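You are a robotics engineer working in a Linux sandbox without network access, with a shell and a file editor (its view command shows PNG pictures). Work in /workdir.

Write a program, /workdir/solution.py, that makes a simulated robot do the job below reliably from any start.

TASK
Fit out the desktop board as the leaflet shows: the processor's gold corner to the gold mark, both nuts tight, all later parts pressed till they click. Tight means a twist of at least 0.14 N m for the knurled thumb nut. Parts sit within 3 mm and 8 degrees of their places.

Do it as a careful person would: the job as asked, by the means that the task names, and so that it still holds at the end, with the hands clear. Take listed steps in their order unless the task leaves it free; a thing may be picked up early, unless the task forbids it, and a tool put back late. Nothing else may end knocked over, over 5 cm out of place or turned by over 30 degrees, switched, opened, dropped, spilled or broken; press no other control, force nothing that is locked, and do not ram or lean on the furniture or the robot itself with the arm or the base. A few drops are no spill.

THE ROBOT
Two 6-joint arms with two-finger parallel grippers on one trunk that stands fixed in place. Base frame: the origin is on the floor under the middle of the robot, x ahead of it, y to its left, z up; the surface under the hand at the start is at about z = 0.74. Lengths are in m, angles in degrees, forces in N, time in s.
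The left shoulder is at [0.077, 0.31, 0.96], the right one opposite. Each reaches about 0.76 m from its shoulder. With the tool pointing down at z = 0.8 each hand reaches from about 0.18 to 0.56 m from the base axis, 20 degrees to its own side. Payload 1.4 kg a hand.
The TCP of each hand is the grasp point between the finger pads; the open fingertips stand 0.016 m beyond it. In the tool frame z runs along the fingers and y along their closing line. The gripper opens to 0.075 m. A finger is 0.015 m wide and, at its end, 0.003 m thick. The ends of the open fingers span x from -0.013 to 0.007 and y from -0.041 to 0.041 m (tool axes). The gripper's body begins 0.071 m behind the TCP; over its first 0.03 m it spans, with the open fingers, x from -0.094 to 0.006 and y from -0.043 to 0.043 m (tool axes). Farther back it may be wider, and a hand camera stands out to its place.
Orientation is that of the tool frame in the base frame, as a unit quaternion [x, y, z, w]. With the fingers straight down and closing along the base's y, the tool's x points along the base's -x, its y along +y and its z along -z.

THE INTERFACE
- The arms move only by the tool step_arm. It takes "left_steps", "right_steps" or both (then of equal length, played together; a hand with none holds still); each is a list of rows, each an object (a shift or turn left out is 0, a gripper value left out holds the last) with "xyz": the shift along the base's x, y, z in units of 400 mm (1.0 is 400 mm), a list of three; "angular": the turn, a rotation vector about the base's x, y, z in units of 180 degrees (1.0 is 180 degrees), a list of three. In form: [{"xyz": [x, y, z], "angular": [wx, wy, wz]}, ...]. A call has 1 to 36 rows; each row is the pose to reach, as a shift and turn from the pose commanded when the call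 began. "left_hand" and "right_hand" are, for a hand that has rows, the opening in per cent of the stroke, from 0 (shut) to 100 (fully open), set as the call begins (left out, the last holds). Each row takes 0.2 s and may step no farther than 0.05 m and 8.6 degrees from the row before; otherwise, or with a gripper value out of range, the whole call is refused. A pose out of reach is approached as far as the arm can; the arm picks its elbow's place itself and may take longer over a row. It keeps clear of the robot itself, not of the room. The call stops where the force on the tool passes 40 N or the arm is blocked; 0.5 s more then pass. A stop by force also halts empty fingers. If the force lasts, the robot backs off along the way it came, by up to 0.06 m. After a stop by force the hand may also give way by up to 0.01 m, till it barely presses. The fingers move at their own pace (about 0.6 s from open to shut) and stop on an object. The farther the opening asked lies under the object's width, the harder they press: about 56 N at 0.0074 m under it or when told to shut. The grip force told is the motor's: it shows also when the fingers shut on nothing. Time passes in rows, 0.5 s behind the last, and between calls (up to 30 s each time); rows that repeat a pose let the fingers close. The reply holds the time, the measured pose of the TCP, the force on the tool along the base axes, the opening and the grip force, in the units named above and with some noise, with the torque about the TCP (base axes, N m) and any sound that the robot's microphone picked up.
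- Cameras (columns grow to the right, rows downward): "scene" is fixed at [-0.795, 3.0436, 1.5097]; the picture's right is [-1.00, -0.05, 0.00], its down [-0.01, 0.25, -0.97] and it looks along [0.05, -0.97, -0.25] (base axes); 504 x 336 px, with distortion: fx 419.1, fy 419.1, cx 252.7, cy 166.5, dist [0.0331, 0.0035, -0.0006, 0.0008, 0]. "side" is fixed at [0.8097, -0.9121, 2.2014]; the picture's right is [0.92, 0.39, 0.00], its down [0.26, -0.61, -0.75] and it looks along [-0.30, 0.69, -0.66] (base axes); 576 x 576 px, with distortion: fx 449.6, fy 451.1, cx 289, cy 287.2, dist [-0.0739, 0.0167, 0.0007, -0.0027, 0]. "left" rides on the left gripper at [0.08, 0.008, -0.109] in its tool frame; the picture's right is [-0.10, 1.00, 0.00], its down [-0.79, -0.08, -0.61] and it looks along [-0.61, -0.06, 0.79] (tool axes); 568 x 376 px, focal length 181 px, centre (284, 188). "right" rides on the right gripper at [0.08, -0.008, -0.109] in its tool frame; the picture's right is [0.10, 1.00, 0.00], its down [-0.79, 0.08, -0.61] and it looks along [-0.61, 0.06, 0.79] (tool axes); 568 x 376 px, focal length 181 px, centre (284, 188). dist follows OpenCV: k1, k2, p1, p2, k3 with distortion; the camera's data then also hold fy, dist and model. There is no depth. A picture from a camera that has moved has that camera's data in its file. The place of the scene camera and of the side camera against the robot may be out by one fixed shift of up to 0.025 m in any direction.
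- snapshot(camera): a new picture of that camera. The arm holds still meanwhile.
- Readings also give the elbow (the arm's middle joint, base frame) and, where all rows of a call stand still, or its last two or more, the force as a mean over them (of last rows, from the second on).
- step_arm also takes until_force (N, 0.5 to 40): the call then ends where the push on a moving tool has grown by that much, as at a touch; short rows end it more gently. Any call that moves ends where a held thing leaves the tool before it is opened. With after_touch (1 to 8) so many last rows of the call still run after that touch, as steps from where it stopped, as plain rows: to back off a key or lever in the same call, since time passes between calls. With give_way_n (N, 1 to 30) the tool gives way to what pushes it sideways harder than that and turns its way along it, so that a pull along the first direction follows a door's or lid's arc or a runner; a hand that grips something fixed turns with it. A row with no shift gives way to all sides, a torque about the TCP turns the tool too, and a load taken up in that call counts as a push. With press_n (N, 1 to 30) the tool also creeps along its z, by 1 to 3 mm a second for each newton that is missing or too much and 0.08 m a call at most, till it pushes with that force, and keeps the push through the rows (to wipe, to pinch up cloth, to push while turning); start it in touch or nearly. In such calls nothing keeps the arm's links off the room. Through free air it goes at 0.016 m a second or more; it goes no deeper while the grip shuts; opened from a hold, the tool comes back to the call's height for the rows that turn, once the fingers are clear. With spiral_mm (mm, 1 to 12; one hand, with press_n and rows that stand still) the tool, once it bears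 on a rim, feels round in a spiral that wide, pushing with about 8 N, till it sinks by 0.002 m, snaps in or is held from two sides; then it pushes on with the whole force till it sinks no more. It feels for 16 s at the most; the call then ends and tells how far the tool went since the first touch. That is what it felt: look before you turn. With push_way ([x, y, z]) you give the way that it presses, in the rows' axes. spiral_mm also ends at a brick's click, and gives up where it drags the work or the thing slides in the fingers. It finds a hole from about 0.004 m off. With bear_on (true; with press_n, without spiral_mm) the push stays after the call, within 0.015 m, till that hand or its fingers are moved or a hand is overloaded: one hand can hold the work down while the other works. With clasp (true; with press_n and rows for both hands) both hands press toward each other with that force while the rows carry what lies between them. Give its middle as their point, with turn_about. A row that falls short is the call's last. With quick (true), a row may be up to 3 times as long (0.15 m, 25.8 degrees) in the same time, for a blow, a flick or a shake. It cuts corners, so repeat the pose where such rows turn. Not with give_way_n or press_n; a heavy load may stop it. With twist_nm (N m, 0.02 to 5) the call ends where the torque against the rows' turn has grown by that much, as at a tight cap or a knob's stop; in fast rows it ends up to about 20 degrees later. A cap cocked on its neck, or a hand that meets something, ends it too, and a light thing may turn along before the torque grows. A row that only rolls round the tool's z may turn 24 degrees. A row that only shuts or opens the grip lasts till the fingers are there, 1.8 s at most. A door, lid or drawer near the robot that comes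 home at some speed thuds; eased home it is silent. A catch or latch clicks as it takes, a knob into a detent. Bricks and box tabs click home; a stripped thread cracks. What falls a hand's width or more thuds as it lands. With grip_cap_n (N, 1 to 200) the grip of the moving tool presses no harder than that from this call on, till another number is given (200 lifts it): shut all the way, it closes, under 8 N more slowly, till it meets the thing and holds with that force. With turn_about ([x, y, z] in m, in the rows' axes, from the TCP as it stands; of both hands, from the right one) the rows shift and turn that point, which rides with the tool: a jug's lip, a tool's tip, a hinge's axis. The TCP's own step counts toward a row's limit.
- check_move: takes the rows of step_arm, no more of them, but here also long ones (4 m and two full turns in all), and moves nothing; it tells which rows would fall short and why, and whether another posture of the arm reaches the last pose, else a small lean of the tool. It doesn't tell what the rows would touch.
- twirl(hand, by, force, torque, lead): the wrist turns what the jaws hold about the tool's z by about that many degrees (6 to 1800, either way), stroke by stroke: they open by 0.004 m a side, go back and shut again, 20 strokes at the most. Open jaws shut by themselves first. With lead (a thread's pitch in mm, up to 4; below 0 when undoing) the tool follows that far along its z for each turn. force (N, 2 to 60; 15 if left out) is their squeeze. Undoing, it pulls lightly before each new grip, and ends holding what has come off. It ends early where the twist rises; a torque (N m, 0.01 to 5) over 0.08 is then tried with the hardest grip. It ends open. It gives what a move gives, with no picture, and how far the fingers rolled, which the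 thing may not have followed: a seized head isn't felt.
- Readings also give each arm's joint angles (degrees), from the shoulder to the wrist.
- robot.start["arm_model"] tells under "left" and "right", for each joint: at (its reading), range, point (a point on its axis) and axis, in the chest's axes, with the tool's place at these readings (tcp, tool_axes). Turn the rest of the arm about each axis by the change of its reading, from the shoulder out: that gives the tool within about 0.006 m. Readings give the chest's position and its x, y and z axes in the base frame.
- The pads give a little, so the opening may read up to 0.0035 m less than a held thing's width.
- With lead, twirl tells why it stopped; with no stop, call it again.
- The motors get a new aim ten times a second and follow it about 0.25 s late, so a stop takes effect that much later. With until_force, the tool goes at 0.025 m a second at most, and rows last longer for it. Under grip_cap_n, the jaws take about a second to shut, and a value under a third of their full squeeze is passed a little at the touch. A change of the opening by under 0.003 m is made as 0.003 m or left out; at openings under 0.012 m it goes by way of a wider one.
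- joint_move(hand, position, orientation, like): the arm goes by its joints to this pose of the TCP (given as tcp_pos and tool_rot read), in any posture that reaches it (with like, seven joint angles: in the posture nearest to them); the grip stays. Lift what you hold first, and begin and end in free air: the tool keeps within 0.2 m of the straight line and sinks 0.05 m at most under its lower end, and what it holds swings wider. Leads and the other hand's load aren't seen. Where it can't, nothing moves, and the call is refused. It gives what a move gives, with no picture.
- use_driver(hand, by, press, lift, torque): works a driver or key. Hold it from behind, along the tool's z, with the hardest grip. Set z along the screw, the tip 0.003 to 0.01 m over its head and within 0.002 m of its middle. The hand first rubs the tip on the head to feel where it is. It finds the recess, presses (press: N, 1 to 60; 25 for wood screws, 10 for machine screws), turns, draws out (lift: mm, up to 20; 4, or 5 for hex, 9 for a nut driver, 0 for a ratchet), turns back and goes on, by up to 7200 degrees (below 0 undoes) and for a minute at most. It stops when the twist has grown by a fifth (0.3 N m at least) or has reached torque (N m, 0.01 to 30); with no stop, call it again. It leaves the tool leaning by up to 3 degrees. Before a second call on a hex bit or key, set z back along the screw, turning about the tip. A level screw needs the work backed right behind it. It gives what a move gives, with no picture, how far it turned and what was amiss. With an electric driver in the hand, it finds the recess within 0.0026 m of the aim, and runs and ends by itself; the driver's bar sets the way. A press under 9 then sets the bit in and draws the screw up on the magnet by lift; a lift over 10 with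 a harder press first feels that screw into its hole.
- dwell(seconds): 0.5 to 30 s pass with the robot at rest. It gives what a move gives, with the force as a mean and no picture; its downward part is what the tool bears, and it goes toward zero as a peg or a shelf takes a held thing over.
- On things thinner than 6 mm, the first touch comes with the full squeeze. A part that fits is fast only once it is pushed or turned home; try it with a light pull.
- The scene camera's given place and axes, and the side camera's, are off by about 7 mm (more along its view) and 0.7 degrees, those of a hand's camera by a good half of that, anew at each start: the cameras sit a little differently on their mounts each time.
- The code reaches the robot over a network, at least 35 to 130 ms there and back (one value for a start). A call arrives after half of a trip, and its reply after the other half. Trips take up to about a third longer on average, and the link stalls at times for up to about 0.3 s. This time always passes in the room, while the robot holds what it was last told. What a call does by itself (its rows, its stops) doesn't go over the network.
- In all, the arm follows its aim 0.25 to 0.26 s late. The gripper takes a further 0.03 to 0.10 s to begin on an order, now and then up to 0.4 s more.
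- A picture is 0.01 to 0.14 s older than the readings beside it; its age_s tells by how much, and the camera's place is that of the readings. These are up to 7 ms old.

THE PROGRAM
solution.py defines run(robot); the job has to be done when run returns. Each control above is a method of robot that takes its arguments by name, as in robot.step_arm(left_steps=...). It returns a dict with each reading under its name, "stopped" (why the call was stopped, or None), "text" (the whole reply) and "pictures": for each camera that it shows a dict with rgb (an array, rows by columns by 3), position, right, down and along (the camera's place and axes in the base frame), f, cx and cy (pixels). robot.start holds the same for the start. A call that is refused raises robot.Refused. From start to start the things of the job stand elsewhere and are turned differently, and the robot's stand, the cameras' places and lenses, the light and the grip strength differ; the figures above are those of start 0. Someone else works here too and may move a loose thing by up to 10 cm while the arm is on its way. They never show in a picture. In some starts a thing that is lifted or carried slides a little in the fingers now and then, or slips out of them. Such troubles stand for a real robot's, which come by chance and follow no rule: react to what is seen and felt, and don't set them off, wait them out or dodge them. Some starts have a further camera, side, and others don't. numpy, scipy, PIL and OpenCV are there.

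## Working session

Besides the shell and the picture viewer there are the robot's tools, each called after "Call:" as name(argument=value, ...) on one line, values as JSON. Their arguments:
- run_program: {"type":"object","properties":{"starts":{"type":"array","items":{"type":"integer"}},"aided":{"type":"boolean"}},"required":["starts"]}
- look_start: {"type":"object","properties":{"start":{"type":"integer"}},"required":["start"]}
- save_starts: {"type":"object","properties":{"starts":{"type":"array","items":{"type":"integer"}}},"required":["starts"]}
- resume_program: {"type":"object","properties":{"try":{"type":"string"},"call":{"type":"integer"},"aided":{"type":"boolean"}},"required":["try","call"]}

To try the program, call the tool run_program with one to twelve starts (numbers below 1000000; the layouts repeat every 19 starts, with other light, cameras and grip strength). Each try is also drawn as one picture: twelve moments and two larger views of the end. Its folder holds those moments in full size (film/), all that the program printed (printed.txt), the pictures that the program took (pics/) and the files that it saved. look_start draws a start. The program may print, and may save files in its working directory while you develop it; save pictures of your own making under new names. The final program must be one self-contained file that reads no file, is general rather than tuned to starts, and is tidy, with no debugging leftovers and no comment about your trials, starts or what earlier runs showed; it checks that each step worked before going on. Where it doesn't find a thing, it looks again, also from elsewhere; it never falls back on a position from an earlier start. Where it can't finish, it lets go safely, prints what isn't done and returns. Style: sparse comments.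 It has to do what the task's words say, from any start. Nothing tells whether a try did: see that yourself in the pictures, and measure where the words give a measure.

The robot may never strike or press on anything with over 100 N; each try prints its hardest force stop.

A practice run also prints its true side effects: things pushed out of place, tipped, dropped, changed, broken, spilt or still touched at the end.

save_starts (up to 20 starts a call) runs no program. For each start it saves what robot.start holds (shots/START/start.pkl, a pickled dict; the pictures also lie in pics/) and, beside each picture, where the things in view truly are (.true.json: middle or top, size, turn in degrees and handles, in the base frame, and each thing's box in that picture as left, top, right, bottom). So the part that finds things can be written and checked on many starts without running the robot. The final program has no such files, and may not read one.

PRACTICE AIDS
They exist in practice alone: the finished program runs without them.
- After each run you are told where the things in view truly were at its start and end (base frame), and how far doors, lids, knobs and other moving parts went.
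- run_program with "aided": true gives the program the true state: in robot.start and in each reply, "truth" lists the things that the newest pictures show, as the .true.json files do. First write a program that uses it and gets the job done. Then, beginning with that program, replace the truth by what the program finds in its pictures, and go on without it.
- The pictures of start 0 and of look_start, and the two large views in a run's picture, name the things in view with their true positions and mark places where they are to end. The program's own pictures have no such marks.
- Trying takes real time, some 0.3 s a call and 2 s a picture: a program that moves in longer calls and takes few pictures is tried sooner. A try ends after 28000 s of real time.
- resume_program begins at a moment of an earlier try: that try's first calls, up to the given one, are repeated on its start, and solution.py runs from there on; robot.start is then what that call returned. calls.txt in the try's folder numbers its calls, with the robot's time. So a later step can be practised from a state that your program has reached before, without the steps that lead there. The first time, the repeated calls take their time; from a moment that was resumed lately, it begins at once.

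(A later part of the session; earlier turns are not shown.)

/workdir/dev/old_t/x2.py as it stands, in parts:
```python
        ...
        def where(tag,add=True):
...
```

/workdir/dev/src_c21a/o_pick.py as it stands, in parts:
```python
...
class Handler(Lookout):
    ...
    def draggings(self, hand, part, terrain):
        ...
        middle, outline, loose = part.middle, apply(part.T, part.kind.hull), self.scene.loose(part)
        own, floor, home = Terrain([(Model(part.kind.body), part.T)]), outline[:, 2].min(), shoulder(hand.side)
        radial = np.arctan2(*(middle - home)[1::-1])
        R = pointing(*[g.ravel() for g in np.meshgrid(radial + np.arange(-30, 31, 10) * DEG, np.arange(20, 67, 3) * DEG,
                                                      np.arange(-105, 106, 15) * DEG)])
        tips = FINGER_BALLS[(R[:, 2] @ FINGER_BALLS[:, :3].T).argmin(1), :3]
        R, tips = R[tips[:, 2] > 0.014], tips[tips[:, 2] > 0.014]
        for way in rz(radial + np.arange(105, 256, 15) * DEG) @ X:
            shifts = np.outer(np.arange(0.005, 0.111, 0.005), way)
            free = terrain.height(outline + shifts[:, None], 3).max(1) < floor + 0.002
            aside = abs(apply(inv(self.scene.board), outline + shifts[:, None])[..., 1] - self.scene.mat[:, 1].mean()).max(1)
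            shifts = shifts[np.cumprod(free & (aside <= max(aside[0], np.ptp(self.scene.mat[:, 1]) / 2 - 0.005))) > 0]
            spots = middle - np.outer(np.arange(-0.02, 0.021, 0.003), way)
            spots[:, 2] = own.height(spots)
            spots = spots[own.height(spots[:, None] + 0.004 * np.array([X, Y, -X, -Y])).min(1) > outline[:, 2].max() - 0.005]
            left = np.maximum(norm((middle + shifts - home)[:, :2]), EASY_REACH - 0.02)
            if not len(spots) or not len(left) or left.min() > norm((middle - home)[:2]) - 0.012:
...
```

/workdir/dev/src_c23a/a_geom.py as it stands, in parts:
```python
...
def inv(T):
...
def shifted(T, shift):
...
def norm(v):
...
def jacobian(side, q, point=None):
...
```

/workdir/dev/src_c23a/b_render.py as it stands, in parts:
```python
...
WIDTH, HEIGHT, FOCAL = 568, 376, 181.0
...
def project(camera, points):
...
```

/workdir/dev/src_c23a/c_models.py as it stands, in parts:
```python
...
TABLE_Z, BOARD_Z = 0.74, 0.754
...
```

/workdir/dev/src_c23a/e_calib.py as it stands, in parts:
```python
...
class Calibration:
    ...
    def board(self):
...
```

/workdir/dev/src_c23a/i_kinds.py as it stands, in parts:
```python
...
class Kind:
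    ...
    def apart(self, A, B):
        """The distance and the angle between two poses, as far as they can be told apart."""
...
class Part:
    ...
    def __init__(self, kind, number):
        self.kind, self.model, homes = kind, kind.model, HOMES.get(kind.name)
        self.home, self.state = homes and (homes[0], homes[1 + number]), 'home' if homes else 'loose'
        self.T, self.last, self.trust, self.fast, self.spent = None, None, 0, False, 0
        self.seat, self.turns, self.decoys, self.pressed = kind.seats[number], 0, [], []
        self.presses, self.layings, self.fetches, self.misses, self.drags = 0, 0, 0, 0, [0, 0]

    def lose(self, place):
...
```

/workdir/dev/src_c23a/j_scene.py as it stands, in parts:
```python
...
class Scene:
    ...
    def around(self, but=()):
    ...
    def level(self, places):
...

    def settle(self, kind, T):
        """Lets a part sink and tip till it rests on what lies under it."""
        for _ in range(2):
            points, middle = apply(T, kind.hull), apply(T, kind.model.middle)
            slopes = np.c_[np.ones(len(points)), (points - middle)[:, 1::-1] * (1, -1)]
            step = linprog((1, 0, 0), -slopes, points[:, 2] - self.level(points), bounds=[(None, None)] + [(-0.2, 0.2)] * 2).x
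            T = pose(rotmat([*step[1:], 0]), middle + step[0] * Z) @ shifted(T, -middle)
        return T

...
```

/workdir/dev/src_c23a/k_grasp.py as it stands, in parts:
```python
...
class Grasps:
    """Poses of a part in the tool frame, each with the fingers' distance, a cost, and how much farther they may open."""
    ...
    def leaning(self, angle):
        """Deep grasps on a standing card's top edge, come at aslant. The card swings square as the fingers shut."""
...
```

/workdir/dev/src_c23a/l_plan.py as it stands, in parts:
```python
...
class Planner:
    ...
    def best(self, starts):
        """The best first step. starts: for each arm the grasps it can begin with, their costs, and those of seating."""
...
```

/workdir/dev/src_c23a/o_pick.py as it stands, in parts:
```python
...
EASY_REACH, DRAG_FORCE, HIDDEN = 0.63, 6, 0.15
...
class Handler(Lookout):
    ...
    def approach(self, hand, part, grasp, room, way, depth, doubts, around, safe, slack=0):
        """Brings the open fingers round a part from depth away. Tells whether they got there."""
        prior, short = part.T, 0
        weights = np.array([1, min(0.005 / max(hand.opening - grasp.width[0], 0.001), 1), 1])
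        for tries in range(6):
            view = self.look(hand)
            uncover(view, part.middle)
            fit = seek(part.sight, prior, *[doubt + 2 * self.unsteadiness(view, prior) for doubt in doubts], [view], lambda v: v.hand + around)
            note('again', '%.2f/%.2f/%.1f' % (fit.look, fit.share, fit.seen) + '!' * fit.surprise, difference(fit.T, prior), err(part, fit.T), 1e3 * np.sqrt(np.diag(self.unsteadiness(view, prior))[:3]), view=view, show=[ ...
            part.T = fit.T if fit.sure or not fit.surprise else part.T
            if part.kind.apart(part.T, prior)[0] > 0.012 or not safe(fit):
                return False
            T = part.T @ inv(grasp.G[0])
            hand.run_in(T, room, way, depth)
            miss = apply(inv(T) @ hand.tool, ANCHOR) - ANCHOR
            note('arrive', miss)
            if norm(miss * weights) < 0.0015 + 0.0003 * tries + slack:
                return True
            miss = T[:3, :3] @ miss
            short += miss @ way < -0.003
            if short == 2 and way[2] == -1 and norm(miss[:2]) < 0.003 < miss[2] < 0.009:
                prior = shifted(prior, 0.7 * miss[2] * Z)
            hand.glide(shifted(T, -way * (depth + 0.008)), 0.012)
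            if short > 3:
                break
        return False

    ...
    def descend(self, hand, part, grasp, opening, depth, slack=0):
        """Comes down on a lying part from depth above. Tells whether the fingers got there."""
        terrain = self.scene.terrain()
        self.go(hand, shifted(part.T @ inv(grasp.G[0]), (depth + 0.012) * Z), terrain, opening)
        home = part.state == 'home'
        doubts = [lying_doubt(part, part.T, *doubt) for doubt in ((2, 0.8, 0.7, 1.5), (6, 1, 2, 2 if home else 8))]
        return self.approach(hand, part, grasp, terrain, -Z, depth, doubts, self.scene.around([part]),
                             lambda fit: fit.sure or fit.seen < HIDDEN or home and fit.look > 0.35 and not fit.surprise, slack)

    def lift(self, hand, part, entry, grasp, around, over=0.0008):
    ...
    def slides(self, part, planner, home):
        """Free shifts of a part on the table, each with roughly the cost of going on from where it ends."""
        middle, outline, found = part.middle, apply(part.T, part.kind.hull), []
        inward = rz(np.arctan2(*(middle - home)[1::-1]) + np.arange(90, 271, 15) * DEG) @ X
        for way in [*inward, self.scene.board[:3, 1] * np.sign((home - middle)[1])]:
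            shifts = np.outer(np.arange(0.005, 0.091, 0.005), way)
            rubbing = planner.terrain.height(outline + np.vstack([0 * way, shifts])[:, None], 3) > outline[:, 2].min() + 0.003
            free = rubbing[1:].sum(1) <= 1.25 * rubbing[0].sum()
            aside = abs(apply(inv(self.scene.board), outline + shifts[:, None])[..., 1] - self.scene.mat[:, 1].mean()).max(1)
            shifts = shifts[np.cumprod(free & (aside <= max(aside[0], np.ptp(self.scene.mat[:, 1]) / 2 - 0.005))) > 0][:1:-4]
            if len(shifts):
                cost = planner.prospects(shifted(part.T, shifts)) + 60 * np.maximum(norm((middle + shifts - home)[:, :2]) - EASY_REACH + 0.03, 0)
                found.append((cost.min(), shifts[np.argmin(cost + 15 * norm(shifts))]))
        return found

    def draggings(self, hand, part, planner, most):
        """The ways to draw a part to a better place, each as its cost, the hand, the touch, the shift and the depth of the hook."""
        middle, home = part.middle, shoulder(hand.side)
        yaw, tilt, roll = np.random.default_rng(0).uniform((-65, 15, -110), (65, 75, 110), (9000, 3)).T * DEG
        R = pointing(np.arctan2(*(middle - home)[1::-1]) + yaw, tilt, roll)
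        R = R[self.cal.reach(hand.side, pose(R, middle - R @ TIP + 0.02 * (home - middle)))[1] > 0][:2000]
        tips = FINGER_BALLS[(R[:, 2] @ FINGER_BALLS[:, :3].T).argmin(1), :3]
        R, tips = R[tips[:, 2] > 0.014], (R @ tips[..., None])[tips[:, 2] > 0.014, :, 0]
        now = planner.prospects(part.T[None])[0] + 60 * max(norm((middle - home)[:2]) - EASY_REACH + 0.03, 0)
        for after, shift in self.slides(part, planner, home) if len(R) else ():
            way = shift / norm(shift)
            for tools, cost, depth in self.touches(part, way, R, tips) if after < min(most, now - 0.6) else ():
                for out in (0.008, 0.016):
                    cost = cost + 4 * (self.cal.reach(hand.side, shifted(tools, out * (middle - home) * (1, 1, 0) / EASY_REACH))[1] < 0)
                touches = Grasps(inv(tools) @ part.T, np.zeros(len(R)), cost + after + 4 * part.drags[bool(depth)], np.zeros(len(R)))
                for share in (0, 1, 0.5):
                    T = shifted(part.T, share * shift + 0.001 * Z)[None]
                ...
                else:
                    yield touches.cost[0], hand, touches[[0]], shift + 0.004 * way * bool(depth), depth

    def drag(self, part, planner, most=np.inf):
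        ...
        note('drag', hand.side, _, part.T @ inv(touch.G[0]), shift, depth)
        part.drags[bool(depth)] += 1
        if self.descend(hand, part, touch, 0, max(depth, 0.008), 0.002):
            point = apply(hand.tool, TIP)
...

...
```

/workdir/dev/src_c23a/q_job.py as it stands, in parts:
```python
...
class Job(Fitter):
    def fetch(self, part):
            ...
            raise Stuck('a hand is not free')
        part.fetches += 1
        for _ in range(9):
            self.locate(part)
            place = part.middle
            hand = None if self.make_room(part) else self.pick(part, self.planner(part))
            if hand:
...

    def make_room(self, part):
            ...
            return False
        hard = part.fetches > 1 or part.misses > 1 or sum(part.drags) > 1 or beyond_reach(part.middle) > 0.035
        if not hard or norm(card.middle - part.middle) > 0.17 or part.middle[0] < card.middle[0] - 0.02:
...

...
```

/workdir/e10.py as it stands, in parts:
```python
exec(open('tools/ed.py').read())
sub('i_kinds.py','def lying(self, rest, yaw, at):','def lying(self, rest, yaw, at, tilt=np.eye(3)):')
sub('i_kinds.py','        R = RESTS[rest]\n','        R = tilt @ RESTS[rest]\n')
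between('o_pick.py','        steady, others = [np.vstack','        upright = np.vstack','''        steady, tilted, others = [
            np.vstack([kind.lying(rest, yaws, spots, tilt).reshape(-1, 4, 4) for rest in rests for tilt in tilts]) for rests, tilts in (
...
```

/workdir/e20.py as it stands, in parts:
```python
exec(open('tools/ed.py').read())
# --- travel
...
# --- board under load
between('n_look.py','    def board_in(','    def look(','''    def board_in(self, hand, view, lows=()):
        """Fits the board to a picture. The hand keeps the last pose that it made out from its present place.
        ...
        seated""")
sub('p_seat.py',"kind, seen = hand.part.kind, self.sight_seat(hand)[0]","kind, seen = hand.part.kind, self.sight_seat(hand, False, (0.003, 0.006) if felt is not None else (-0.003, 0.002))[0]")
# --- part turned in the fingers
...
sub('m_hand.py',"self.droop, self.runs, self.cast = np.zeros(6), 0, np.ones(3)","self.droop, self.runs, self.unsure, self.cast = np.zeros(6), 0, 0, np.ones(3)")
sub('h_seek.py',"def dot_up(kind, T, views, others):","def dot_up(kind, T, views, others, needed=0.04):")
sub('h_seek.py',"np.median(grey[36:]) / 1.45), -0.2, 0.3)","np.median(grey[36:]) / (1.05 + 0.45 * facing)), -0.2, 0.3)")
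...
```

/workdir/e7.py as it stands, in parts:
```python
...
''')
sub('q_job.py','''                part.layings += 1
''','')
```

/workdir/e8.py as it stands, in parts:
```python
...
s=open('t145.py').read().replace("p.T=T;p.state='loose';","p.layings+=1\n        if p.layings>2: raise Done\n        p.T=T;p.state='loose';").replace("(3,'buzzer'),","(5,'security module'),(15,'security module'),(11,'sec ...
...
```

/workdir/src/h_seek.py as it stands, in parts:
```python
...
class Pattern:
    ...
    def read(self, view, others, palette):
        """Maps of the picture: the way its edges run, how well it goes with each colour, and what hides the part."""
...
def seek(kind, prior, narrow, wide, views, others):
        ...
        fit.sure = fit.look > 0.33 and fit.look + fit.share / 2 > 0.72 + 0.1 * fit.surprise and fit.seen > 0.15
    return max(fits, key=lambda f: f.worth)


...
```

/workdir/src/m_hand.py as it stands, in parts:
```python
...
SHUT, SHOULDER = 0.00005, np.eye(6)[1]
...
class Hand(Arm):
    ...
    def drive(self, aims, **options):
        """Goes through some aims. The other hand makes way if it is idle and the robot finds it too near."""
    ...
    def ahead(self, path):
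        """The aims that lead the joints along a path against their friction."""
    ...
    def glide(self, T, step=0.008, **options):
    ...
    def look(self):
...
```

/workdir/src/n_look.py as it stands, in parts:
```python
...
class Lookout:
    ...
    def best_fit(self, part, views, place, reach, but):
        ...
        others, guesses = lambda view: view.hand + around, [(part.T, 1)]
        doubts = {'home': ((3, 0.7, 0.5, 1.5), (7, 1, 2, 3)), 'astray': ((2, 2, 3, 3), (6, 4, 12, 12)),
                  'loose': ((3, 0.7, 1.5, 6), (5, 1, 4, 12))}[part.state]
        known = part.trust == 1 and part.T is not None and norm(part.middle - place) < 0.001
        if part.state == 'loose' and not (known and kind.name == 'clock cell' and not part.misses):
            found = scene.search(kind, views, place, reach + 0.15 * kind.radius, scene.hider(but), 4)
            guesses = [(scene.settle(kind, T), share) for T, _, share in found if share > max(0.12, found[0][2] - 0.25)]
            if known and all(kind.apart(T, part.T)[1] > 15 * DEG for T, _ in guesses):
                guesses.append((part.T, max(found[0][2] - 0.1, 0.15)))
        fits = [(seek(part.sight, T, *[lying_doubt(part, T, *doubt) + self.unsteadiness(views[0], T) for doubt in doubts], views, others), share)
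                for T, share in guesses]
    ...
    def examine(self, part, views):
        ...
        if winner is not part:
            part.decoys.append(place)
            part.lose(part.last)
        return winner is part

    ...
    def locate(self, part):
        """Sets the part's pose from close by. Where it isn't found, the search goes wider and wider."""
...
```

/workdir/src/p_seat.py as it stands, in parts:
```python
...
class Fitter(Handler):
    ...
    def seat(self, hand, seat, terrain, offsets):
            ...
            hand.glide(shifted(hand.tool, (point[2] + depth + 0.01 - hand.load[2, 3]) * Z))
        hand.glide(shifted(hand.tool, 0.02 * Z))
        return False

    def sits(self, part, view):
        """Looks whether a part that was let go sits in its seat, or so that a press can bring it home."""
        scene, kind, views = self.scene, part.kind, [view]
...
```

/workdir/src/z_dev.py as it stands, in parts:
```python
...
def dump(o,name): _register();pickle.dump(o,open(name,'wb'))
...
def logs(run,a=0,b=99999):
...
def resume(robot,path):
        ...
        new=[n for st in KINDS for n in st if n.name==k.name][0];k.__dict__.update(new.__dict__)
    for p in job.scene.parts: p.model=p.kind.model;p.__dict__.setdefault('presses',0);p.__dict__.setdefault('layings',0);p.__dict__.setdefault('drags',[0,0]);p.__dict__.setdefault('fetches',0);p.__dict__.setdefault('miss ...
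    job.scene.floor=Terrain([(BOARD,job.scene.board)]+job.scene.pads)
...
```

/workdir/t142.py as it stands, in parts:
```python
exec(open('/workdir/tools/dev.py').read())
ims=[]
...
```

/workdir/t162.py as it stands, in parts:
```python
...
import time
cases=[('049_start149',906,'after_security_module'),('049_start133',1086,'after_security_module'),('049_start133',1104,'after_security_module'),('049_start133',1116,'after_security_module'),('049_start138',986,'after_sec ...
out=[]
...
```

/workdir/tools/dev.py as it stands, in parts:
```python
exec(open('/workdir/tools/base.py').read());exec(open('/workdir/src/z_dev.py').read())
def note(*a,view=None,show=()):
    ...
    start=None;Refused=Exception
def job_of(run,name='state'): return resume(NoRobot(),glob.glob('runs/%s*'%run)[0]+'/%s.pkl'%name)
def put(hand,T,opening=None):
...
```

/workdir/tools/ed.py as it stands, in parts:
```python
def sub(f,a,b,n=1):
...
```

```bash
cd /workdir && cp -r src dev/src_c24a && cat > e21.py <<'E'
exec(open('tools/ed.py').read())
sub('h_seek.py',"""    return max(fits, key=lambda f: f.worth)
""","""    best = max(fits, key=lambda f: f.worth)
    best.near = fits[-1] if best.surprise else None
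    return best
""")
sub('o_pick.py',"""            part.T = fit.T if fit.sure or not fit.surprise else part.T
            if part.kind""","""            if fit.surprise and (not fit.sure or fit.share < 0.58 and part.kind.apart(fit.T, prior)[0] > 0.009):
                fit = fit.near
            part.T = fit.T
            if part.kind""")
sub('o_pick.py',"""        home = part.state == 'home'
        doubts =""","""        home, tried = part.state == 'home', part.misses or part.drags
        doubts =""")
sub('o_pick.py',"""        return self.approach(hand, part, grasp, terrain, -Z, depth, doubts, self.scene.around([part]),
                             lambda fit: fit.sure or fit.seen < HIDDEN or home and fit.look > 0.35 and not fit.surprise, slack)
""","""        safe = lambda fit: fit.sure or fit.seen < HIDDEN or (fit.look > 0.35 if home else tried and fit.look + fit.share / 2 > 0.35)
        return self.approach(hand, part, grasp, terrain, -Z, depth, doubts, self.scene.around([part]), safe, slack)
""")
sub('o_pick.py',"np.arange(0.005, 0.091, 0.005)","np.arange(0.005, 0.111, 0.005)")
sub('o_pick.py',"cost + 15 * norm(shifts)","cost + 8 * norm(shifts)")
sub('o_pick.py',"""                touches = Grasps(inv(tools) @ part.T, np.zeros(len(R)), cost + after + 4 * part.drags[bool(depth)], np.zeros(len(R)))
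""","""                for place, tried, hooked in part.drags:
                    cost = cost + (hooked == bool(depth)) * (1.5 + 7 * (norm(place - middle) < 0.008 and (tried @ way > 0.6 or not hooked)))
                touches = Grasps(inv(tools) @ part.T, np.zeros(len(R)), cost + after, np.zeros(len(R)))
""")
sub('o_pick.py',"shift + 0.004 * way * bool(depth)","shift + 0.01 * way * bool(depth)")
sub('o_pick.py',"        part.drags[bool(depth)] += 1\n","        part.drags.append((part.middle, shift / norm(shift), bool(depth)))\n")
sub('i_kinds.py',"""        self.seat, self.turns, self.decoys, self.pressed = kind.seats[number], 0, [], []
        self.presses, self.layings, self.fetches, self.misses, self.drags = 0, 0, 0, 0, [0, 0]
""","""        self.seat, self.decoys, self.pressed, self.drags = kind.seats[number], [], [], []
        self.turns, self.presses, self.layings, self.fetches, self.misses = 0, 0, 0, 0, 0
""")
sub('q_job.py',"sum(part.drags) > 1","len(part.drags) > 1")
sub('q_job.py',"""        part.fetches += 1
        for _ in range(9):
            self.locate(part)
            place = part.middle
            hand =""","""        part.fetches, places = part.fetches + 1, []
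        while len(places) < 18 and sum(norm(place - places[-1]) < 0.008 for place in places) < 8:
            self.locate(part)
            places.append(part.middle)
            hand =""")
sub('q_job.py',"""        part.decoys.append(place)
        part.lose(place)
        raise""","""        part.decoys.append(places[-1])
        part.lose(places[-1])
        raise""")
sub('z_dev.py',"p.__dict__.setdefault('drags',[0,0]);","p.drags=[d for d in p.__dict__.get('drags',[]) if isinstance(d,tuple)];")
sub('j_scene.py','''    def settle(self, kind, T):
        """Lets a part sink and tip till it rests on what lies under it."""
''','''    def settle(self, kind, T, ceiling=np.inf):
        """Lets a part sink and tip till it rests on what lies under it. What is higher than a ceiling counts as beside it."""
''')
sub('j_scene.py',"""            step = linprog((1, 0, 0), -slopes, points[:, 2] - self.level(points), bounds""","""            floor = np.where(self.level(points) < ceiling, self.level(points), TABLE_Z)
            step = linprog((1, 0, 0), -slopes, points[:, 2] - floor, bounds""")
sub('n_look.py',"""            guesses = [(scene.settle(kind, T), share) for T, _, share in found if share > max(0.12, found[0][2] - 0.25)]
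""","""            found = [(T, share) for T, _, share in found if share > max(0.12, found[0][2] - 0.25)]
            guesses = [(scene.settle(kind, T), share) for T, share in found]
            guesses += [(scene.settle(kind, T, TABLE_Z + 0.008), share)
                        for (T, share), (high, _) in zip(found, guesses) if high[2, 3] > T[2, 3] + 0.004]
""")
sub('n_look.py',"guesses.append((part.T, max(found[0][2] - 0.1, 0.15)))","guesses.append((part.T, max([0.15] + [share - 0.1 for _, share in found])))")
sub('n_look.py',"""        doubts = {'home': ((3, 0.7, 0.5, 1.5), (7, 1, 2, 3)), 'astray': ((2, 2, 3, 3), (6, 4, 12, 12)),
                  'loose': ((3, 0.7, 1.5, 6), (5, 1, 4, 12))}[part.state]
""","""        leaning = lambda T: part.state == 'astray' or 0.07 < abs(T[2, :3]).sum() - 1 and kind.turns
        doubts = lambda T: (((2, 2, 3, 3), (6, 4, 12, 12)) if leaning(T) else
                            ((3, 0.7, 0.5, 1.5), (7, 1, 2, 3)) if part.state == 'home' else ((3, 0.7, 1.5, 6), (5, 1, 4, 12)))
""")
sub('n_look.py',"for doubt in doubts], views, others), share)","for doubt in doubts(T)], views, others), share)")
sub('p_seat.py',"""        hand.glide(shifted(hand.tool, 0.02 * Z))
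        return False
""","""        hand.glide(shifted(hand.tool, 0.02 * Z))
        if hand.unsure:
            hand.drive(hand.ahead(hand.q + np.outer((0, 0.01, 0.05), SHOULDER) / jacobian(hand.side, hand.q)[2, 1]))
        return False
""")
E
python3 e21.py; cat src/h_find.py; sed -n 1,60p src/i_kinds.py
```

```text
# ---------------------------------------------------------------- finding things

def tones(rgb):
    """Brightness and two colour differences, all logarithmic."""
    return np.log(np.asarray(rgb, np.float32) + 12) @ np.float32([[1 / 3, 1, 0], [1 / 3, -1, -1], [1 / 3, 0, 1]])


def likeness(seen, colour, light=0.3, gloss=0.25, noise=0.05):
    """The log-likelihood of tones for a surface of this colour."""
    tone = tones(colour)
    chroma = norm(tone[1:])
    sd = np.array([light, noise + gloss * chroma, noise + 0.05 * chroma])
    whiten = (rx(np.arctan2(tone[2], tone[1])) / sd).astype(np.float32)
    miss = (seen - tone) @ whiten
    return -0.5 * np.einsum('...i,...i', miss, miss)


def outline_mask(camera, bodies, margin=0):
    """The pixels that convex bodies cover, each given by its corners."""
    mask = np.zeros((HEIGHT, WIDTH), np.uint8)
    for corners in bodies:
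        if ((corners - camera[:3, 3]) @ camera[:3, 2]).max() > 0.004:
            cv2.fillConvexPoly(mask, cv2.convexHull(np.round(project(camera, corners) * 4).astype(np.int32)), 1, shift=2)
    return cv2.dilate(mask, np.ones((2 * margin + 1,) * 2))


def bodies_of(things):
    return [apply(T, corners) for model, T in things for corners in model.hulls]


def balance(view, cast, board):
    """Sets the view's gain so that the mat, the pads and the table have their usual colours."""
    v, u = np.mgrid[2:HEIGHT:5, 2:WIDTH:5].reshape(2, -1)
    sight = rays(view.camera, np.c_[u, v].astype(float))
    ground = view.camera[:3, 3] + sight * ((TABLE_Z - view.camera[2, 3]) / np.minimum(sight[:, 2], -1e-6))[:, None]
    ground = abs(apply(inv(board), ground)[:, :2])
    usable = (ground < (0.21, 0.4)).all(1) & (ground > 0.135).any(1) & (view.blocked[v, u] == 0)
    pixels, gain = view.pixels[v[usable], u[usable]].astype(np.float32), cast
    for gloss in (0.3, 0.2, 0.15) if len(pixels) else ():
        fits = np.array([likeness(tones(pixels / gain), colour, 0.4, gloss) for colour in GROUNDS])
        ratios = (pixels / GROUNDS[fits.argmax(0)])[fits.max(0) > -3]
        if len(ratios) > 150:
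            light = ratios.mean(1, keepdims=True)
            gain = np.median(ratios / light, 0) * np.percentile(light, 60)
    view.gain = np.float32(gain)


def strangeness(view, zones):
    """How unlike the ground each pixel is, from 0 to 1. zones: where the mat, a pad and the bare table may show."""
    image = blur(view.crop((0, 0, WIDTH, HEIGHT)), 0.5)
    seen, light = tones(image), image.mean(2)
    strange = np.ones((HEIGHT, WIDTH), np.float32)
    for zone, colour, tolerance in zip(zones, GROUNDS, (0.12, 0.1, 0.14)):
        near = np.float32(zone & (likeness(seen, colour, 0.3, 0.12, 0.04) > -3.5))[..., None]
        sums = blur(shrink(np.dstack([image * near, near]), 8), 2.5) + 0.01 * np.append(colour, np.float32(1))
        ground = cv2.resize(sums[..., :3] / sums[..., 3:], (WIDTH, HEIGHT))
        ratio = light / ground.mean(2)
        hue = norm(image - ground * ratio[..., None]) / (light + 15) / tolerance - 0.5
        unlike = np.maximum(hue, np.maximum((0.62 - ratio) / 0.24, (ratio - 1.3) / 0.4))
        np.minimum(strange, np.maximum(unlike, 0), out=strange, where=zone)
    return strange


class Votes:
    """For the pixels of a window, how well they go with a colour: 1 if so, -1 if they show the ground."""

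    def __init__(self, view, frame, hidden):
        part = np.s_[frame[1]:frame[3], frame[0]:frame[2]]
        self.seen, self.strange = tones(blur(view.crop(frame), 0.6)), view.strange[part]
        self.open = np.float32(hidden[part] == 0)

    def of(self, colour):
        light = np.interp(np.mean(colour), (50, 170), (0.55, 0.35))
        lit, mirroring = np.multiply(colour, 0.85), np.multiply(colour, 0.4) + np.multiply(MAT, 0.2)
        alike = np.maximum(likeness(self.seen, lit, light, 0.3, 0.1), likeness(self.seen, mirroring, 0.3, 0.2, 0.1) - 2)
        alike = np.clip(1.3 + alike / 4, -0.6, 1)
        return (self.strange * (alike + 1) - 1) * self.open


class Skin:
    """Points spread over a model's outside, with the area, direction and colour of each."""

    def __init__(self, model):
        size = model.high - model.low
        pitch = np.sqrt((size * np.roll(size, 1)).sum() / 130)
        frame = (WIDTH // 2 - 16, HEIGHT // 2 - 16, WIDTH // 2 + 16, HEIGHT // 2 + 16)
        pixels = np.stack(np.meshgrid(np.arange(frame[0], frame[2]), np.arange(frame[1], frame[3])), -1).astype(float)
        points, normals, colours = [], [], []
        for R in [np.eye(3), rx(np.pi)] + [turn(axis, s * np.pi / 2) for axis in (0, 1) for s in (1, -1)]:
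            camera = pose(R @ rz(0.4), model.middle - R[:, 2] * (pitch * FOCAL + size @ abs(R[:, 2]) / 2))
            _, face, near, _ = render([(model, np.eye(4))], camera, frame, 1)
            points.append(camera[:3, 3] + rays(camera, pixels[face > 0]) / near[face > 0][:, None])
            normals.append(np.tile(-R[:, 2] * pitch ** 2, (len(points[-1]), 1)))
            colours.append(model.colours[face[face > 0] - 1])
        self.points, self.normals = np.vstack(points), np.vstack(normals)
        self.palette, self.shades = np.unique(np.vstack(colours), axis=0, return_inverse=True)
        self.shades = self.shades.ravel()
        self.main = self.palette[np.bincount(self.shades, np.exp(self.normals[:, 2] / pitch ** 2)).argmax()]


class Match:
    """Rates poses of one model near a place by the colours in a few views."""

    def __init__(self, skin, views, place, radius, hidden):
        self.skin, self.sheets = skin, []
        for view in views:
            frame = window(view.camera, place + radius * np.array(list(itertools.product((-1, 1), (-1, 1), (-0.4, 0.6)))), 2)
            if min(frame[2] - frame[0], frame[3] - frame[1]) > 4:
                votes = Votes(view, frame, hidden(view))
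                sheets = [blur(votes.of(colour), 0.6) for colour in skin.palette] + [votes.open]
                self.sheets.append((view.camera, frame, np.pad(sheets, ((0, 0), (1, 1), (1, 1))), sharpness(view, place)))

    def rate(self, poses, scale=1.0):
        """The area that agrees less the area that doesn't, and the whole area in sight."""
        middle = self.skin.points.mean(0)
        points = middle + scale * (self.skin.points - middle)
        score, area, weight = np.zeros(len(poses)), np.zeros(len(poses)), 1e-9
        for camera, frame, sheets, worth in self.sheets:
            M = (inv(camera) @ poses).astype(np.float32)
            local = M[:, :3, :3] @ np.float32(points.T) + M[:, :3, 3:]
            depth = np.maximum(local[:, 2], 0.004)
            u, v = [np.clip(local[:, k] / depth * FOCAL + np.float32(CENTRE[k] - frame[k] + 1.5), 0,
                            sheets.shape[2 - k] - 1).astype(np.int32) for k in (0, 1)]
            eye = apply(inv(M), np.zeros((1, 3)))[:, 0] - middle
            facing = np.maximum(np.float32(eye / norm(eye)[:, None]) @ np.float32(self.skin.normals.T), 0) * scale ** 2
            score += worth * (facing * sheets[self.skin.shades, v, u]).sum(1)
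            area += worth * (facing * sheets[-1, v, u]).sum(1)
            weight += worth
        return score / weight, area / weight

    def climb(self, poses, step, angle):
        """Moves each pose over the table to where it rates best."""
        steps = np.vstack([np.zeros(4), np.eye(4), -np.eye(4)])
        for size in (1, 1, 1, 0.5, 0.5, 0.25):
            tries = pose(rz(steps[:, 3] * angle * size) @ poses[:, None, :3, :3], 0 * X)
            centres = apply(poses, self.skin.points.mean(0, keepdims=True)) + steps[:, :3] * (1, 1, 0) * step * size
            tries[..., :3, 3] = centres - tries[..., :3, :3] @ self.skin.points.mean(0)
            score = self.rate(tries.reshape(-1, 4, 4))[0].reshape(len(poses), -1)
            poses = tries[np.arange(len(poses)), score.argmax(1)]
        return poses, score.max(1)


def sharpness(view, points):
    """Pixels to the square millimetre of ground."""
    sight = points - view.camera[:3, 3]
    depth = sight @ view.camera[:3, 2]
    return np.where(depth > 0.02, np.maximum(-sight[..., 2], 0) * (FOCAL * MM) ** 2 / np.maximum(depth, 0.02) ** 3, 0) * (
        depth / norm(sight)) ** 3


def clearest(views, place, radius, hidden, most):
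    """The views that show a place best, and wholly."""
    probes = place + radius * np.array(list(itertools.product((-0.8, 0, 0.8), (-0.8, 0, 0.8), (0, 0.4))))
    worth = np.array([sharpness(v, place) * in_sight(v, probes, hidden(v)).mean() ** 4 for v in views])
    return [views[k] for k in np.argsort(-worth)[:most] if worth[k] > 0.1 * worth.max()]


def in_sight(view, points, hidden):
    u, v = np.moveaxis(np.round(project(view.camera, points)).astype(int), -1, 0)
    inside = (u > 1) & (u < WIDTH - 2) & (v > 1) & (v < HEIGHT - 2) & ((points - view.camera[:3, 3]) @ view.camera[:3, 2] > 0.01)
    return inside & (hidden[np.where(inside, v, 0), np.where(inside, u, 0)] == 0)


class Chart:
    """Pictures laid flat on a level, for a top view of the table."""

    PITCH, SHAPE = 2 * Terrain.PITCH, (Terrain.SHAPE[0] // 2, Terrain.SHAPE[1] // 2)

    def __init__(self, views, level, hidden):
        cells = np.stack(np.indices(self.SHAPE), -1)
        self.points = np.dstack([Terrain.CORNER + cells * self.PITCH, np.full(self.SHAPE, level)]).astype(np.float32)
        self.views, self.pixels = views, [project(v.camera, self.points).astype(np.float32) for v in views]
        self.worth = [np.float32(sharpness(v, self.points) * in_sight(v, self.points, hidden(v))) for v in views]
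        self.seen = np.max(self.worth, 0)

    def blend(self, images, masks=None):
        total, weight = 0, 1e-3
        for k, (image, pixels, worth) in enumerate(zip(images, self.pixels, self.worth)):
            worth = worth if masks is None else worth * (sample(masks[k], pixels) == 0)
            total, weight = total + worth * sample(image, pixels), weight + worth
        return total / weight


def morph(mask, operation, size):
    return cv2.morphologyEx(mask.astype(np.uint8), operation, np.ones((int(size / Chart.PITCH) | 1,) * 2)) > 0


def peaks(mask, chart, least, apart):
    """The innermost points of the patches of a chart, each with its distance from the patch's edge."""
    depth, found = blur(cv2.distanceTransform(np.uint8(mask), cv2.DIST_L2, 3) * chart.PITCH, 0.8), []
    while len(found) < 30 and depth.max() > least:
        _, size, _, at = cv2.minMaxLoc(depth)
        found.append((chart.points[at[::-1]].astype(float), size))
        cv2.circle(depth, at, int((apart + 1.5 * size) / chart.PITCH), 0, -1)
    return found


def best_place(chart, votes, yaws, boxes):
    """The pose at which rectangles, each with its x and y bounds and a weight, cover the most votes."""
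    half, found = int(norm(abs(np.array([b[:2] for b in boxes])).max(2)).max() / chart.PITCH) + 2, []
    for yaw in yaws:
        kernel = np.zeros((2 * half + 1,) * 2, np.float32)
        for (a, b), (c, d), weight in boxes:
            corners = np.array([(a, c), (b, c), (b, d), (a, d)]) @ rz(yaw)[1::-1, :2].T / chart.PITCH + half
            cv2.fillConvexPoly(kernel, np.round(corners * 16).astype(np.int32), weight, shift=4)
        _, best, _, at = cv2.minMaxLoc(cv2.filter2D(np.float32(votes), -1, kernel, borderType=cv2.BORDER_CONSTANT))
        found.append((best / abs(kernel).sum(), pose(rz(yaw), np.r_[chart.points[at[::-1]][:2], TABLE_Z])))
    return max(found, key=lambda f: f[0])[1]


# ---------------------------------------------------------------- the leaflet

RESTS = {'up': np.eye(3), 'front': ry(-np.pi / 2), 'back': ry(np.pi / 2), 'left': rx(-np.pi / 2), 'right': rx(np.pi / 2),
         'down': rx(np.pi)}


HOMES = {'memory stick': (0, (-75.5, 33.8, 6), (-75.5, 80.3, 6)), 'video card': (0, (144.5, -6.5, 6)), 'clock cell': (0, (78.4, -81.8, 5)),
         'processor': (1, (-36, 67, 12.7)), 'socket frame': (1, (-29, -60, 12.7)), 'stick drive': (1, (43, 51.5, 12.7)),
         'drive heat sink': (1, (47, -59, 12.7))}


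DIAGONALS = [(1, 2, angle) for angle in (-35, -25, 25, 35)]
LEANS, JUST_INSIDE = (-26, -18, -10, 0, 10, 18, 26), 0.0034


class Kind:
    """A kind of part. turns: how often it fits in a full turn. entry: its height over the seat at the first touch.

    Its rests are named after the side that lies below, the usual ones before the bar. body: its shape for grasps.
    skews: slanted grasps that hold it. plain: its look without fine ribs. tab: which of its solids can be pinched alone.
    leans: the angles at which it may be let go just inside its seat, for a press to bring it home.
    cants: leans that a slot allows. shown: what can be seen of it in its foam. A broad part lies flat in its seat."""

    def __init__(self, name, solids, seats, turns, entry, rests, body=None, skews=(), plain=None, tab=None, leans=(), shown=None):
        self.name, self.model, self.turns, self.entry = name, Model(solids), turns, entry * MM
        self.seats = [pose(p=np.array(seat) * MM) for seat in seats]
        self.skin, self.radius = Skin(self.model), norm(self.model.high - self.model.middle)
        self.rests = {name: RESTS[name] for name in rests.replace('|', '').split()}
        self.clicks = name not in ('processor', 'socket frame', 'cooler', 'thumb nut')
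        self.stop = 0.005 if name == 'thumb nut' else 0
        sole = np.ptp(self.model.corners[self.model.corners[:, 2] < self.model.low[2] + MM], axis=0)[:2]
        self.broad, self.foot = sole.min() > 0.0138, sole.max() / 2 * bool(turns)
        self.at_home = Kind(name, shown, seats, turns, entry, rests) if shown else self
        self.usual = rests.split('|')[0].split()
        stands = sole.min() > 0.0115
        self.steady = ['up'] * int(stands) + [rest for rest in self.usual if rest != 'up'] or list(self.rests)[1:]
        self.body, self.skews = body or [solid for solid in solids if solid.hard], skews
        self.plain, self.tab = Model(plain) if plain else self.model, tab and solids[tab]
        self.twins = pose(rz(np.arange(turns or 24) * 2 * np.pi / (turns or 24)))
        tipped = [pose(ry(a), (-0.0017 * np.sin(a), 0, self.model.high[0] * abs(np.sin(a)) + self.entry - JUST_INSIDE)) @ self.twins
                  for a in np.radians(leans)]
        self.seatings = np.vstack([self.twins] + tipped)
        self.cants = np.vstack([pose(ry(a * DEG)) @ self.twins for a in (-6, -3, 3, 6)])[:99 * bool(skews)]
        self.hull = np.vstack([solid.corners for solid in self.body] + [self.skin.points[::4]])

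    def apart(self, A, B):
        """The distance and the angle between two poses, as far as they can be told apart."""
        turned = A[:3, :3].T @ B[:3, :3]
        cosine = (np.einsum('nij,ij->n', self.twins[:, :3, :3], turned).max() - 1) / 2 if self.turns else turned[2, 2]
        return norm(apply(A, self.model.middle) - apply(B, self.model.middle)), np.arccos(np.clip(cosine, -1, 1))

    def lies_as_usual(self, T):
        return any(RESTS[rest][2] @ T[2, :3] > 0.9 for rest in self.usual)

    def lying(self, rest, yaw, at, tilt=np.eye(3)):
        """Poses on a rest, with the part's middle over the given points and its lowest corner on their level."""
        R = tilt @ RESTS[rest]
        drop = ((self.model.corners - self.model.middle) @ R[2]).min()
```

```bash
cd /workdir; cat tools/sl.py; (ulimit -v 3000000; timeout 200 python3 -u tools/sl.py 2>&1 | cut -c1-200 | tail -40); cat tools/tr.py; sed -n 1,75p src/f_arm.py
```

```text
import sys,glob,re
for run in sorted(glob.glob('/workdir/runs/04[0-9]*')+glob.glob('/workdir/runs/039*')):
    try: L=open(run+'/notes.txt').read().split('\n')
    except: continue
    shut=None;pk=0
    for l in L:
        m=re.match(r'(\d+) (\d+)s (.*)',l)
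        if not m: continue
        if m[3].startswith('shut'): shut=(int(m[1]),int(m[2]));pk=0
        if m[3].startswith('peck'): pk+=1
        if m[3].startswith('SLIP'): print(run[-12:].replace('start',''),m[1],'+%d calls %ds pecks %d'%(int(m[1])-shut[0],int(m[2])-shut[1],pk),re.sub(' +',' ',m[3][5:]).split(' z[')[0])
/039_59 151 +5 calls 6s pecks 0 cooler at[ 615 -177 767]
/039_59 642 +3 calls 4s pecks 0 long heat sink at[ 641 -393 774]
/039_59 957 +39 calls 62s pecks 1 memory stick at[471 60 766]
/039_67 145 +5 calls 7s pecks 0 cooler at[ 498 -175 811]
/039_70 904 +5 calls 10s pecks 0 clock cell at[445 -2 902]
/039_71 161 +5 calls 7s pecks 0 cooler at[ 511 -211 808]
/039_73 765 +3 calls 4s pecks 0 long heat sink at[390 274 774]
/042_76 540 +3 calls 4s pecks 0 wireless module at[425 163 773]
/042_77 536 +7 calls 18s pecks 0 start button at[439 112 750]
/042_80 438 +72 calls 138s pecks 2 network card at[ 572 -114 723]
/042_83 404 +5 calls 10s pecks 0 video card at[518 147 819]
/042_85 316 +7 calls 20s pecks 0 buzzer at[ 486 -489 760]
/046_87 904 +5 calls 16s pecks 0 long heat sink at[ 583 -533 917]
/047_94 157 +5 calls 7s pecks 0 cooler at[ 720 -526 940]
048_110 493 +5 calls 8s pecks 0 clock cell at[540 83 820]
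049_134 58 +5 calls 6s pecks 0 processor at[ 510 -145 827]
049_146 1169 +1 calls 3s pecks 0 memory stick at[518 17 796]
049_147 1129 +3 calls 4s pecks 0 video card at[ 585 -390 771]
049_149 920 +31 calls 56s pecks 1 buzzer at[669 130 772]
049_150 1003 +3 calls 4s pecks 0 drive heat sink at[ 484 -497 778]
# tr.py RUN a b name : truth history of things (changes only)
import sys
exec(open('tools/dev.py').read())
run,a,b,key=sys.argv[1],int(sys.argv[2]),int(sys.argv[3]),sys.argv[4]
S,L,R=logs(run,a,b);last=[];out=[]
for n,name,kw,r in L:
    if a<=n<=b and r.get('truth'):
        th=r['truth'];th=th['things'] if isinstance(th,dict) else th
        now=[np.r_[np.array(t['centre'])*1e3,t.get('tilt',0),t.get('turn',t.get('yaw',0))] for t in th if key in t['name']]
        for v in now:
            if not any(abs(v-w).max()<1.1 for w in last[-6:]): last.append(v);out.append('%d:%s'%(n,' '.join('%.0f'%x for x in v)))
            else: last.append([w for w in last if abs(v-w).max()<1.1][-1])
print(' | '.join(out))

# ---------------------------------------------------------------- driving the arms

FRICTION = DEG * np.array([[0.38, 0.485, 0.28, 0.75, 0.64, 0.66], [0, 0.091, 0.131, 0.29, 0, 0]])
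SAG = -DEG * np.array([0, 0.016, 0.041, 0.15, 1, 0])
STIFFNESS = np.array([66, 66, 66, 15, 9, 9.])


def friction(side, q):
    """The middle and the half width of the band of aims that leave the joints at rest."""
    load = weight_torque(side, q)
    return SAG * load, FRICTION[0] + FRICTION[1] * abs(load)


def read_pose(reply, side):
    return pose(Rotation.from_quat(reply[side + '_tool_rot']).as_matrix(), reply[side + '_tcp_pos'])


def nominal_mount(side):
    s = SIDE[side]
    axes = [[-0.0976 * s, -0.78687, -0.60936], [0.99523, -0.0769 * s, -0.0601 * s], [0.00043 * s, -0.61231, 0.79062]]
    return pose(Rotation.from_matrix(axes).as_matrix(), (0.08, 0.008 * s, -0.109))


def read_angles(reply, side):
    """The joint readings, sharpened by the finer reading of the tool's position."""
    a, s = np.array(reply[side + '_joint angles']) * DEG, SIDE[side]
    q = np.array([-s * a[0], a[1], a[3] - np.pi / 2, a[4], s * (a[5] - np.pi / 2), -s * a[6]])
    J = jacobian(side, q)[:3]
    return q + J.T @ np.linalg.solve(J @ J.T + 0.01 * np.eye(3), reply[side + '_tcp_pos'] - told_pose(side, q)[:3, 3])


class Arm:
    """One arm in the terms of its own readings: what it was told, and where it has got to."""

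    BACKLASH = 0.15 * DEG

    def __init__(self, robot, side):
        self.robot, self.side = robot, side
        self.q = self.aim = read_angles(robot.start, side)
        self.lag, self.clicks, self.other, self.adrift = np.zeros(6), 0, None, False
        self.read(robot.start)

    def take(self, reply, path=()):
        """Takes a reply. A click counts one up, and a pop, with which a part comes out again, one down."""
        for sounds in re.findall('heard:(.*)', reply['text']):
            self.clicks += len(re.findall('click|snap', sounds)) - sounds.count('pop')
        self.read(reply, path)
        self.other.read(reply)

    def read(self, reply, path=()):
        """Takes the readings. Which way each gear last turned is reckoned from the aims on the way."""
        q, last = read_angles(reply, self.side), self.q
        sag, band = friction(self.side, q)
        for aim in list(path) + [None]:
            now = q if aim is None else np.clip(last, aim - sag - band, aim - sag + band)
            if aim is None and len(path):
                now = np.where(abs(now - last) < 0.7 * DEG, np.where((now - last) * self.lag < 0, last, now), now)
            self.lag, last = np.clip(self.lag + (now - last) / self.BACKLASH, -1, 1), now
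        self.q, self.reply = q, reply
        self.opening, self.force = reply[self.side + '_grip_width'], np.array(reply[self.side + '_ft_force'])

    def ramp(self, start, goal, pace=1.0):
        """Joint angles from start to goal in steps that one row allows."""
        ends = fk(self.side, np.linspace(start, goal, 9))
        length = norm(np.diff(ends[:, :3, 3], axis=0)).max() / 0.042
        angle = norm(rotvec(ends[1:, :3, :3] @ ends[:-1, :3, :3].transpose(0, 2, 1))).max() / (7.5 * DEG)
        rows = max(1, int(np.ceil(8 * max(length, angle, abs(goal - start).max() / (8 * 9 * DEG)) / pace)))
        return list(np.linspace(start, goal, rows + 1)[1:])

    def play(self, path, opening=None, rest=2, **options):
        """Follows aims, and rests at the last so that the slow wrist arrives."""
        path = list(path) + [path[-1]] * rest
        for first in range(0, len(path), 36):
            part = np.array(path[first:first + 36])
```

```bash
cd /workdir && sed -n 75,105p src/f_arm.py; grep -n "class View" -A22 src/d_track.py; grep -n "^def render" -A12 src/b_render.py; grep -n "def tones" -B1 -A1 src/*.py | head -3; for r in 048_start110:490:560:cell 039_start70:900:960:cell 049_start146:1165:1230:memory 039_start59:950:1000:memory 042_start80:430:480:network; do IFS=: read a b c d <<< $r; echo $a $(ls runs/$a/pics | wc -l) $(ls runs/$a/*.pkl | grep -v log_ | xargs -n1 basename | tr '\n' ' ' | sed 's/after_//g;s/.pkl//g'); (ulimit -v 3000000; timeout 100 python3 tools/tr.py $a $b $c $d | cut -c1-300); done; ls runs/048_start110/pics | tail -4
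```

```text
            part = np.array(path[first:first + 36])
            base = told_pose(self.side, self.aim)
            steps = [difference(T, base) for T in told_pose(self.side, part)]
            call = {self.side + '_steps': [{'xyz': list(s[:3] / 0.4), 'angular': list(s[3:] / np.pi)} for s in steps]}
            if opening is not None:
                call[self.side + '_hand'] = float(np.clip(opening / 0.075 * 100, 0, 100))
            reply = self.robot.step_arm(**call, **options)
            self.take(reply, part)
            self.aim, self.peak = part[-1], self.force
            if 'out of reach' in reply['text']:
                reply['stopped'] = reply['stopped'] or 'out of reach'
            if reply['stopped']:
                self.other.stay()
                self.stay()
                break
        return reply

    def stay(self):
        """Makes the present pose the commanded one, which is unknown after a stop of either arm."""
        position, orientation, like = [self.reply[self.side + key] for key in ('_tcp_pos', '_tool_rot', '_joint angles')]
        self.aim, self.adrift = self.q, False
        try:
            self.take(self.robot.joint_move(hand=self.side, position=position, orientation=orientation, like=like))
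        except self.robot.Refused:
            note('REFUSED stay')
            self.adrift = True

    def picture(self):
        shot = self.robot.snapshot(camera=self.side)['pictures'][self.side]
        return View(self.side, shot['rgb'], self.q, self.lag, self.opening)

4:class View:
5-    """One picture of a hand camera with the state of its arm."""
6-
7-    def __init__(self, side, rgb, q, lag, opening):
8-        self.side, self.pixels, self.q, self.lag, self.opening = side, rgb, q, lag, opening
9-        self.camera = self.tool = self.doubt = self.board = self.other = self.backdrop = self.strange = None
10-        self.hand = []
11-        self.gain = np.ones(3, np.float32)
12-        self.blocked = np.zeros((HEIGHT, WIDTH), np.uint8)
13-
14-    def crop(self, frame):
15-        return self.pixels[frame[1]:frame[3], frame[0]:frame[2]].astype(np.float32) / self.gain
16-
17-
18-def sample(image, points):
19-    flat = points.reshape(len(points), -1, 2).astype(np.float32)
20-    values = cv2.remap(image, flat[..., 0], flat[..., 1], cv2.INTER_LINEAR, borderMode=cv2.BORDER_REPLICATE)
21-    return values.reshape(points.shape[:-1] + image.shape[2:])
22-
23-
24-def surroundings(real, cover, scale=1.0):
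25-    """The picture with the covered pixels filled in from around them."""
26-    known = cv2.erode((cover < 0.01).astype(np.float32), np.ones((2 * int(scale + 1) + 1,) * 2))
89:def render(things, camera, frame, zoom=2):
90-    """Face colours, and the face, inverse depth and thing at each subpixel. things: (model, pose) pairs."""
91-    u0, v0, u1, v1 = frame
92-    size = np.array([u1 - u0, v1 - v0]) * zoom
93-    us, vs = [((start + (np.arange(n) + 0.5) / zoom - 0.5 - c) / FOCAL).astype(np.float32)
94-              for start, n, c in zip((u0, v0), size, CENTRE)]
95-    near = np.zeros(size[::-1], np.float32)
96-    face = np.zeros(size[::-1], np.int32)
97-    colours, owners = [np.zeros((1, 3))], [-1]
98-    for index, (model, T) in enumerate(things):
99-        M = inv(camera) @ T
100-        normals = model.normals @ M[:3, :3].T
101-        offsets = model.offsets + normals @ M[:3, 3]
src/h_find.py-4-
src/h_find.py:5:def tones(rgb):
src/h_find.py-6-    """Brightness and two colour differences, all logarithmic."""
048_start110 710 clock_cell cooler drive_heat_sink fan long_heat_sink long_heat_sink1 memory_stick processor socket_frame square_heat_sink stick_drive survey state
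490:609 167 764 2 -86 | 491:564 127 755 17 -98
039_start70 916 clock_cell cooler drive_heat_sink fan long_heat_sink long_heat_sink1 memory_stick processor socket_frame square_heat_sink stick_drive survey thumb_nut thumb_nut1 state

049_start146 848 clock_cell cooler drive_heat_sink fan long_heat_sink long_heat_sink1 memory_stick memory_stick1 processor socket_frame square_heat_sink stick_drive survey thumb_nut thumb_nut1 state
1165:544 89 752 82 45 | 1165:520 11 773 0 -90 | 1222:545 89 752 82 49 | 1223:548 89 781 82 50 | 1225:390 -74 933 45 44 | 1230:389 -76 933 45 44
039_start59 946 buzzer clock_cell cooler drive_heat_sink fan long_heat_sink long_heat_sink1 memory_stick memory_stick1 processor security_module socket_frame square_heat_sink start_button stick_drive survey thumb_nut thumb_nut1 state

042_start80 484 buzzer memory_stick memory_stick1 network_card security_module start_button survey video_card wireless_module state
430:560 -105 788 3 -90 | 435:560 -106 787 5 -90 | 436:595 -109 766 82 -104
969_right.json
969_right.png
972_left.json
972_left.png
```

```bash
cd /workdir && cat > tools/rep.py <<'E'
exec(open('/workdir/tools/dev.py').read())
def note(*a,**k): pass
def replay(run,state,a,b):
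    job=job_of(run,state);S,L,R=logs(run,a-3,b);d=glob.glob('runs/%s*'%run)[0];out=[]
    class Rb:
        def snapshot(s,camera): return {'pictures':{camera:{'rgb':cv2.imread('%s/pics/%03d_%s.png'%(d,s.n,camera))[...,::-1].copy()}}}
    rb=Rb()
    for h in job.hands.values(): h.robot=rb;h.part=None;h.board=None
    for n,name,kw,r in L:
        if n>b: break
        if name!='snapshot':
            for h in job.hands.values(): h.read(r);h.board=None
        elif n>=a:
            rb.n=n;v=job.look(job.hands[kw['camera']]);v.n=n;v.truth=r.get('truth');out.append(v)
    return job,out
CASES=[('048_start110','after_long_heat_sink1',494,515,'clock cell',0),('039_start70','after_long_heat_sink1',905,926,'clock cell',0),
('049_start146','after_memory_stick',1170,1190,'memory stick',1),('039_start59','after_memory_stick',958,980,'memory stick',1),('042_start80','after_wireless_module',439,460,'network card',0)]
E
cat > t165.py <<'E'
exec(open('/workdir/tools/rep.py').read())
rows=[];keep=[]
for run,st,a,b,name,k in CASES:
    job,V=replay(run,st,a,b);print(run,[(v.n,v.side[0],(v.camera[:3,3]*1e3).round().astype(int).tolist()) for v in V],flush=True)
    for h in job.hands.values(): h.robot=0
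    keep.append((job,V,name,k));job.scene.floor=None;job.scene.views=[]
    row=[]
    for v in (V+V[-1:]*4)[:4]:
        u,w=np.clip(project(v.camera,job.scene.board[:3,3][None])[0],(130,110),(WIDTH-130,HEIGHT-110)).astype(int)
        row.append(cv2.resize(v.pixels[w-110:w+110,u-130:u+130][::-1,::-1,::-1],None,fx=1.4,fy=1.4))
    rows.append(np.hstack(row))
cv2.imwrite('v/a.png',np.vstack(rows));dump(keep,'data/fallen.pkl')
E
(ulimit -v 3000000; timeout 200 python3 -u t165.py)
```

```text
[ WARN:0@2.359] global loadsave.cpp:275 findDecoder imread_('runs/048_start110/pics/502_left.png'): can't open/read file: check file path/integrity
Traceback (most recent call last):
  File "/workdir/t165.py", line 4, in <module>
    job,V=replay(run,st,a,b);print(run,[(v.n,v.side[0],(v.camera[:3,3]*1e3).round().astype(int).tolist()) for v in V],flush=True)
          ~~~~~~^^^^^^^^^^^^
  File "<string>", line 14, in replay
  File "src/n_look.py", line 91, in look
    view = hand.look()
  File "src/m_hand.py", line 256, in look
    view, other = self.picture(), self.other
                  ~~~~~~~~~~~~^^
  File "src/f_arm.py", line 103, in picture
    shot = self.robot.snapshot(camera=self.side)['pictures'][self.side]
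           ~~~~~~~~~~~~~~~~~~~^^^^^^^^^^^^^^^^^^
  File "<string>", line 6, in snapshot
TypeError: 'NoneType' object is not subscriptable
```

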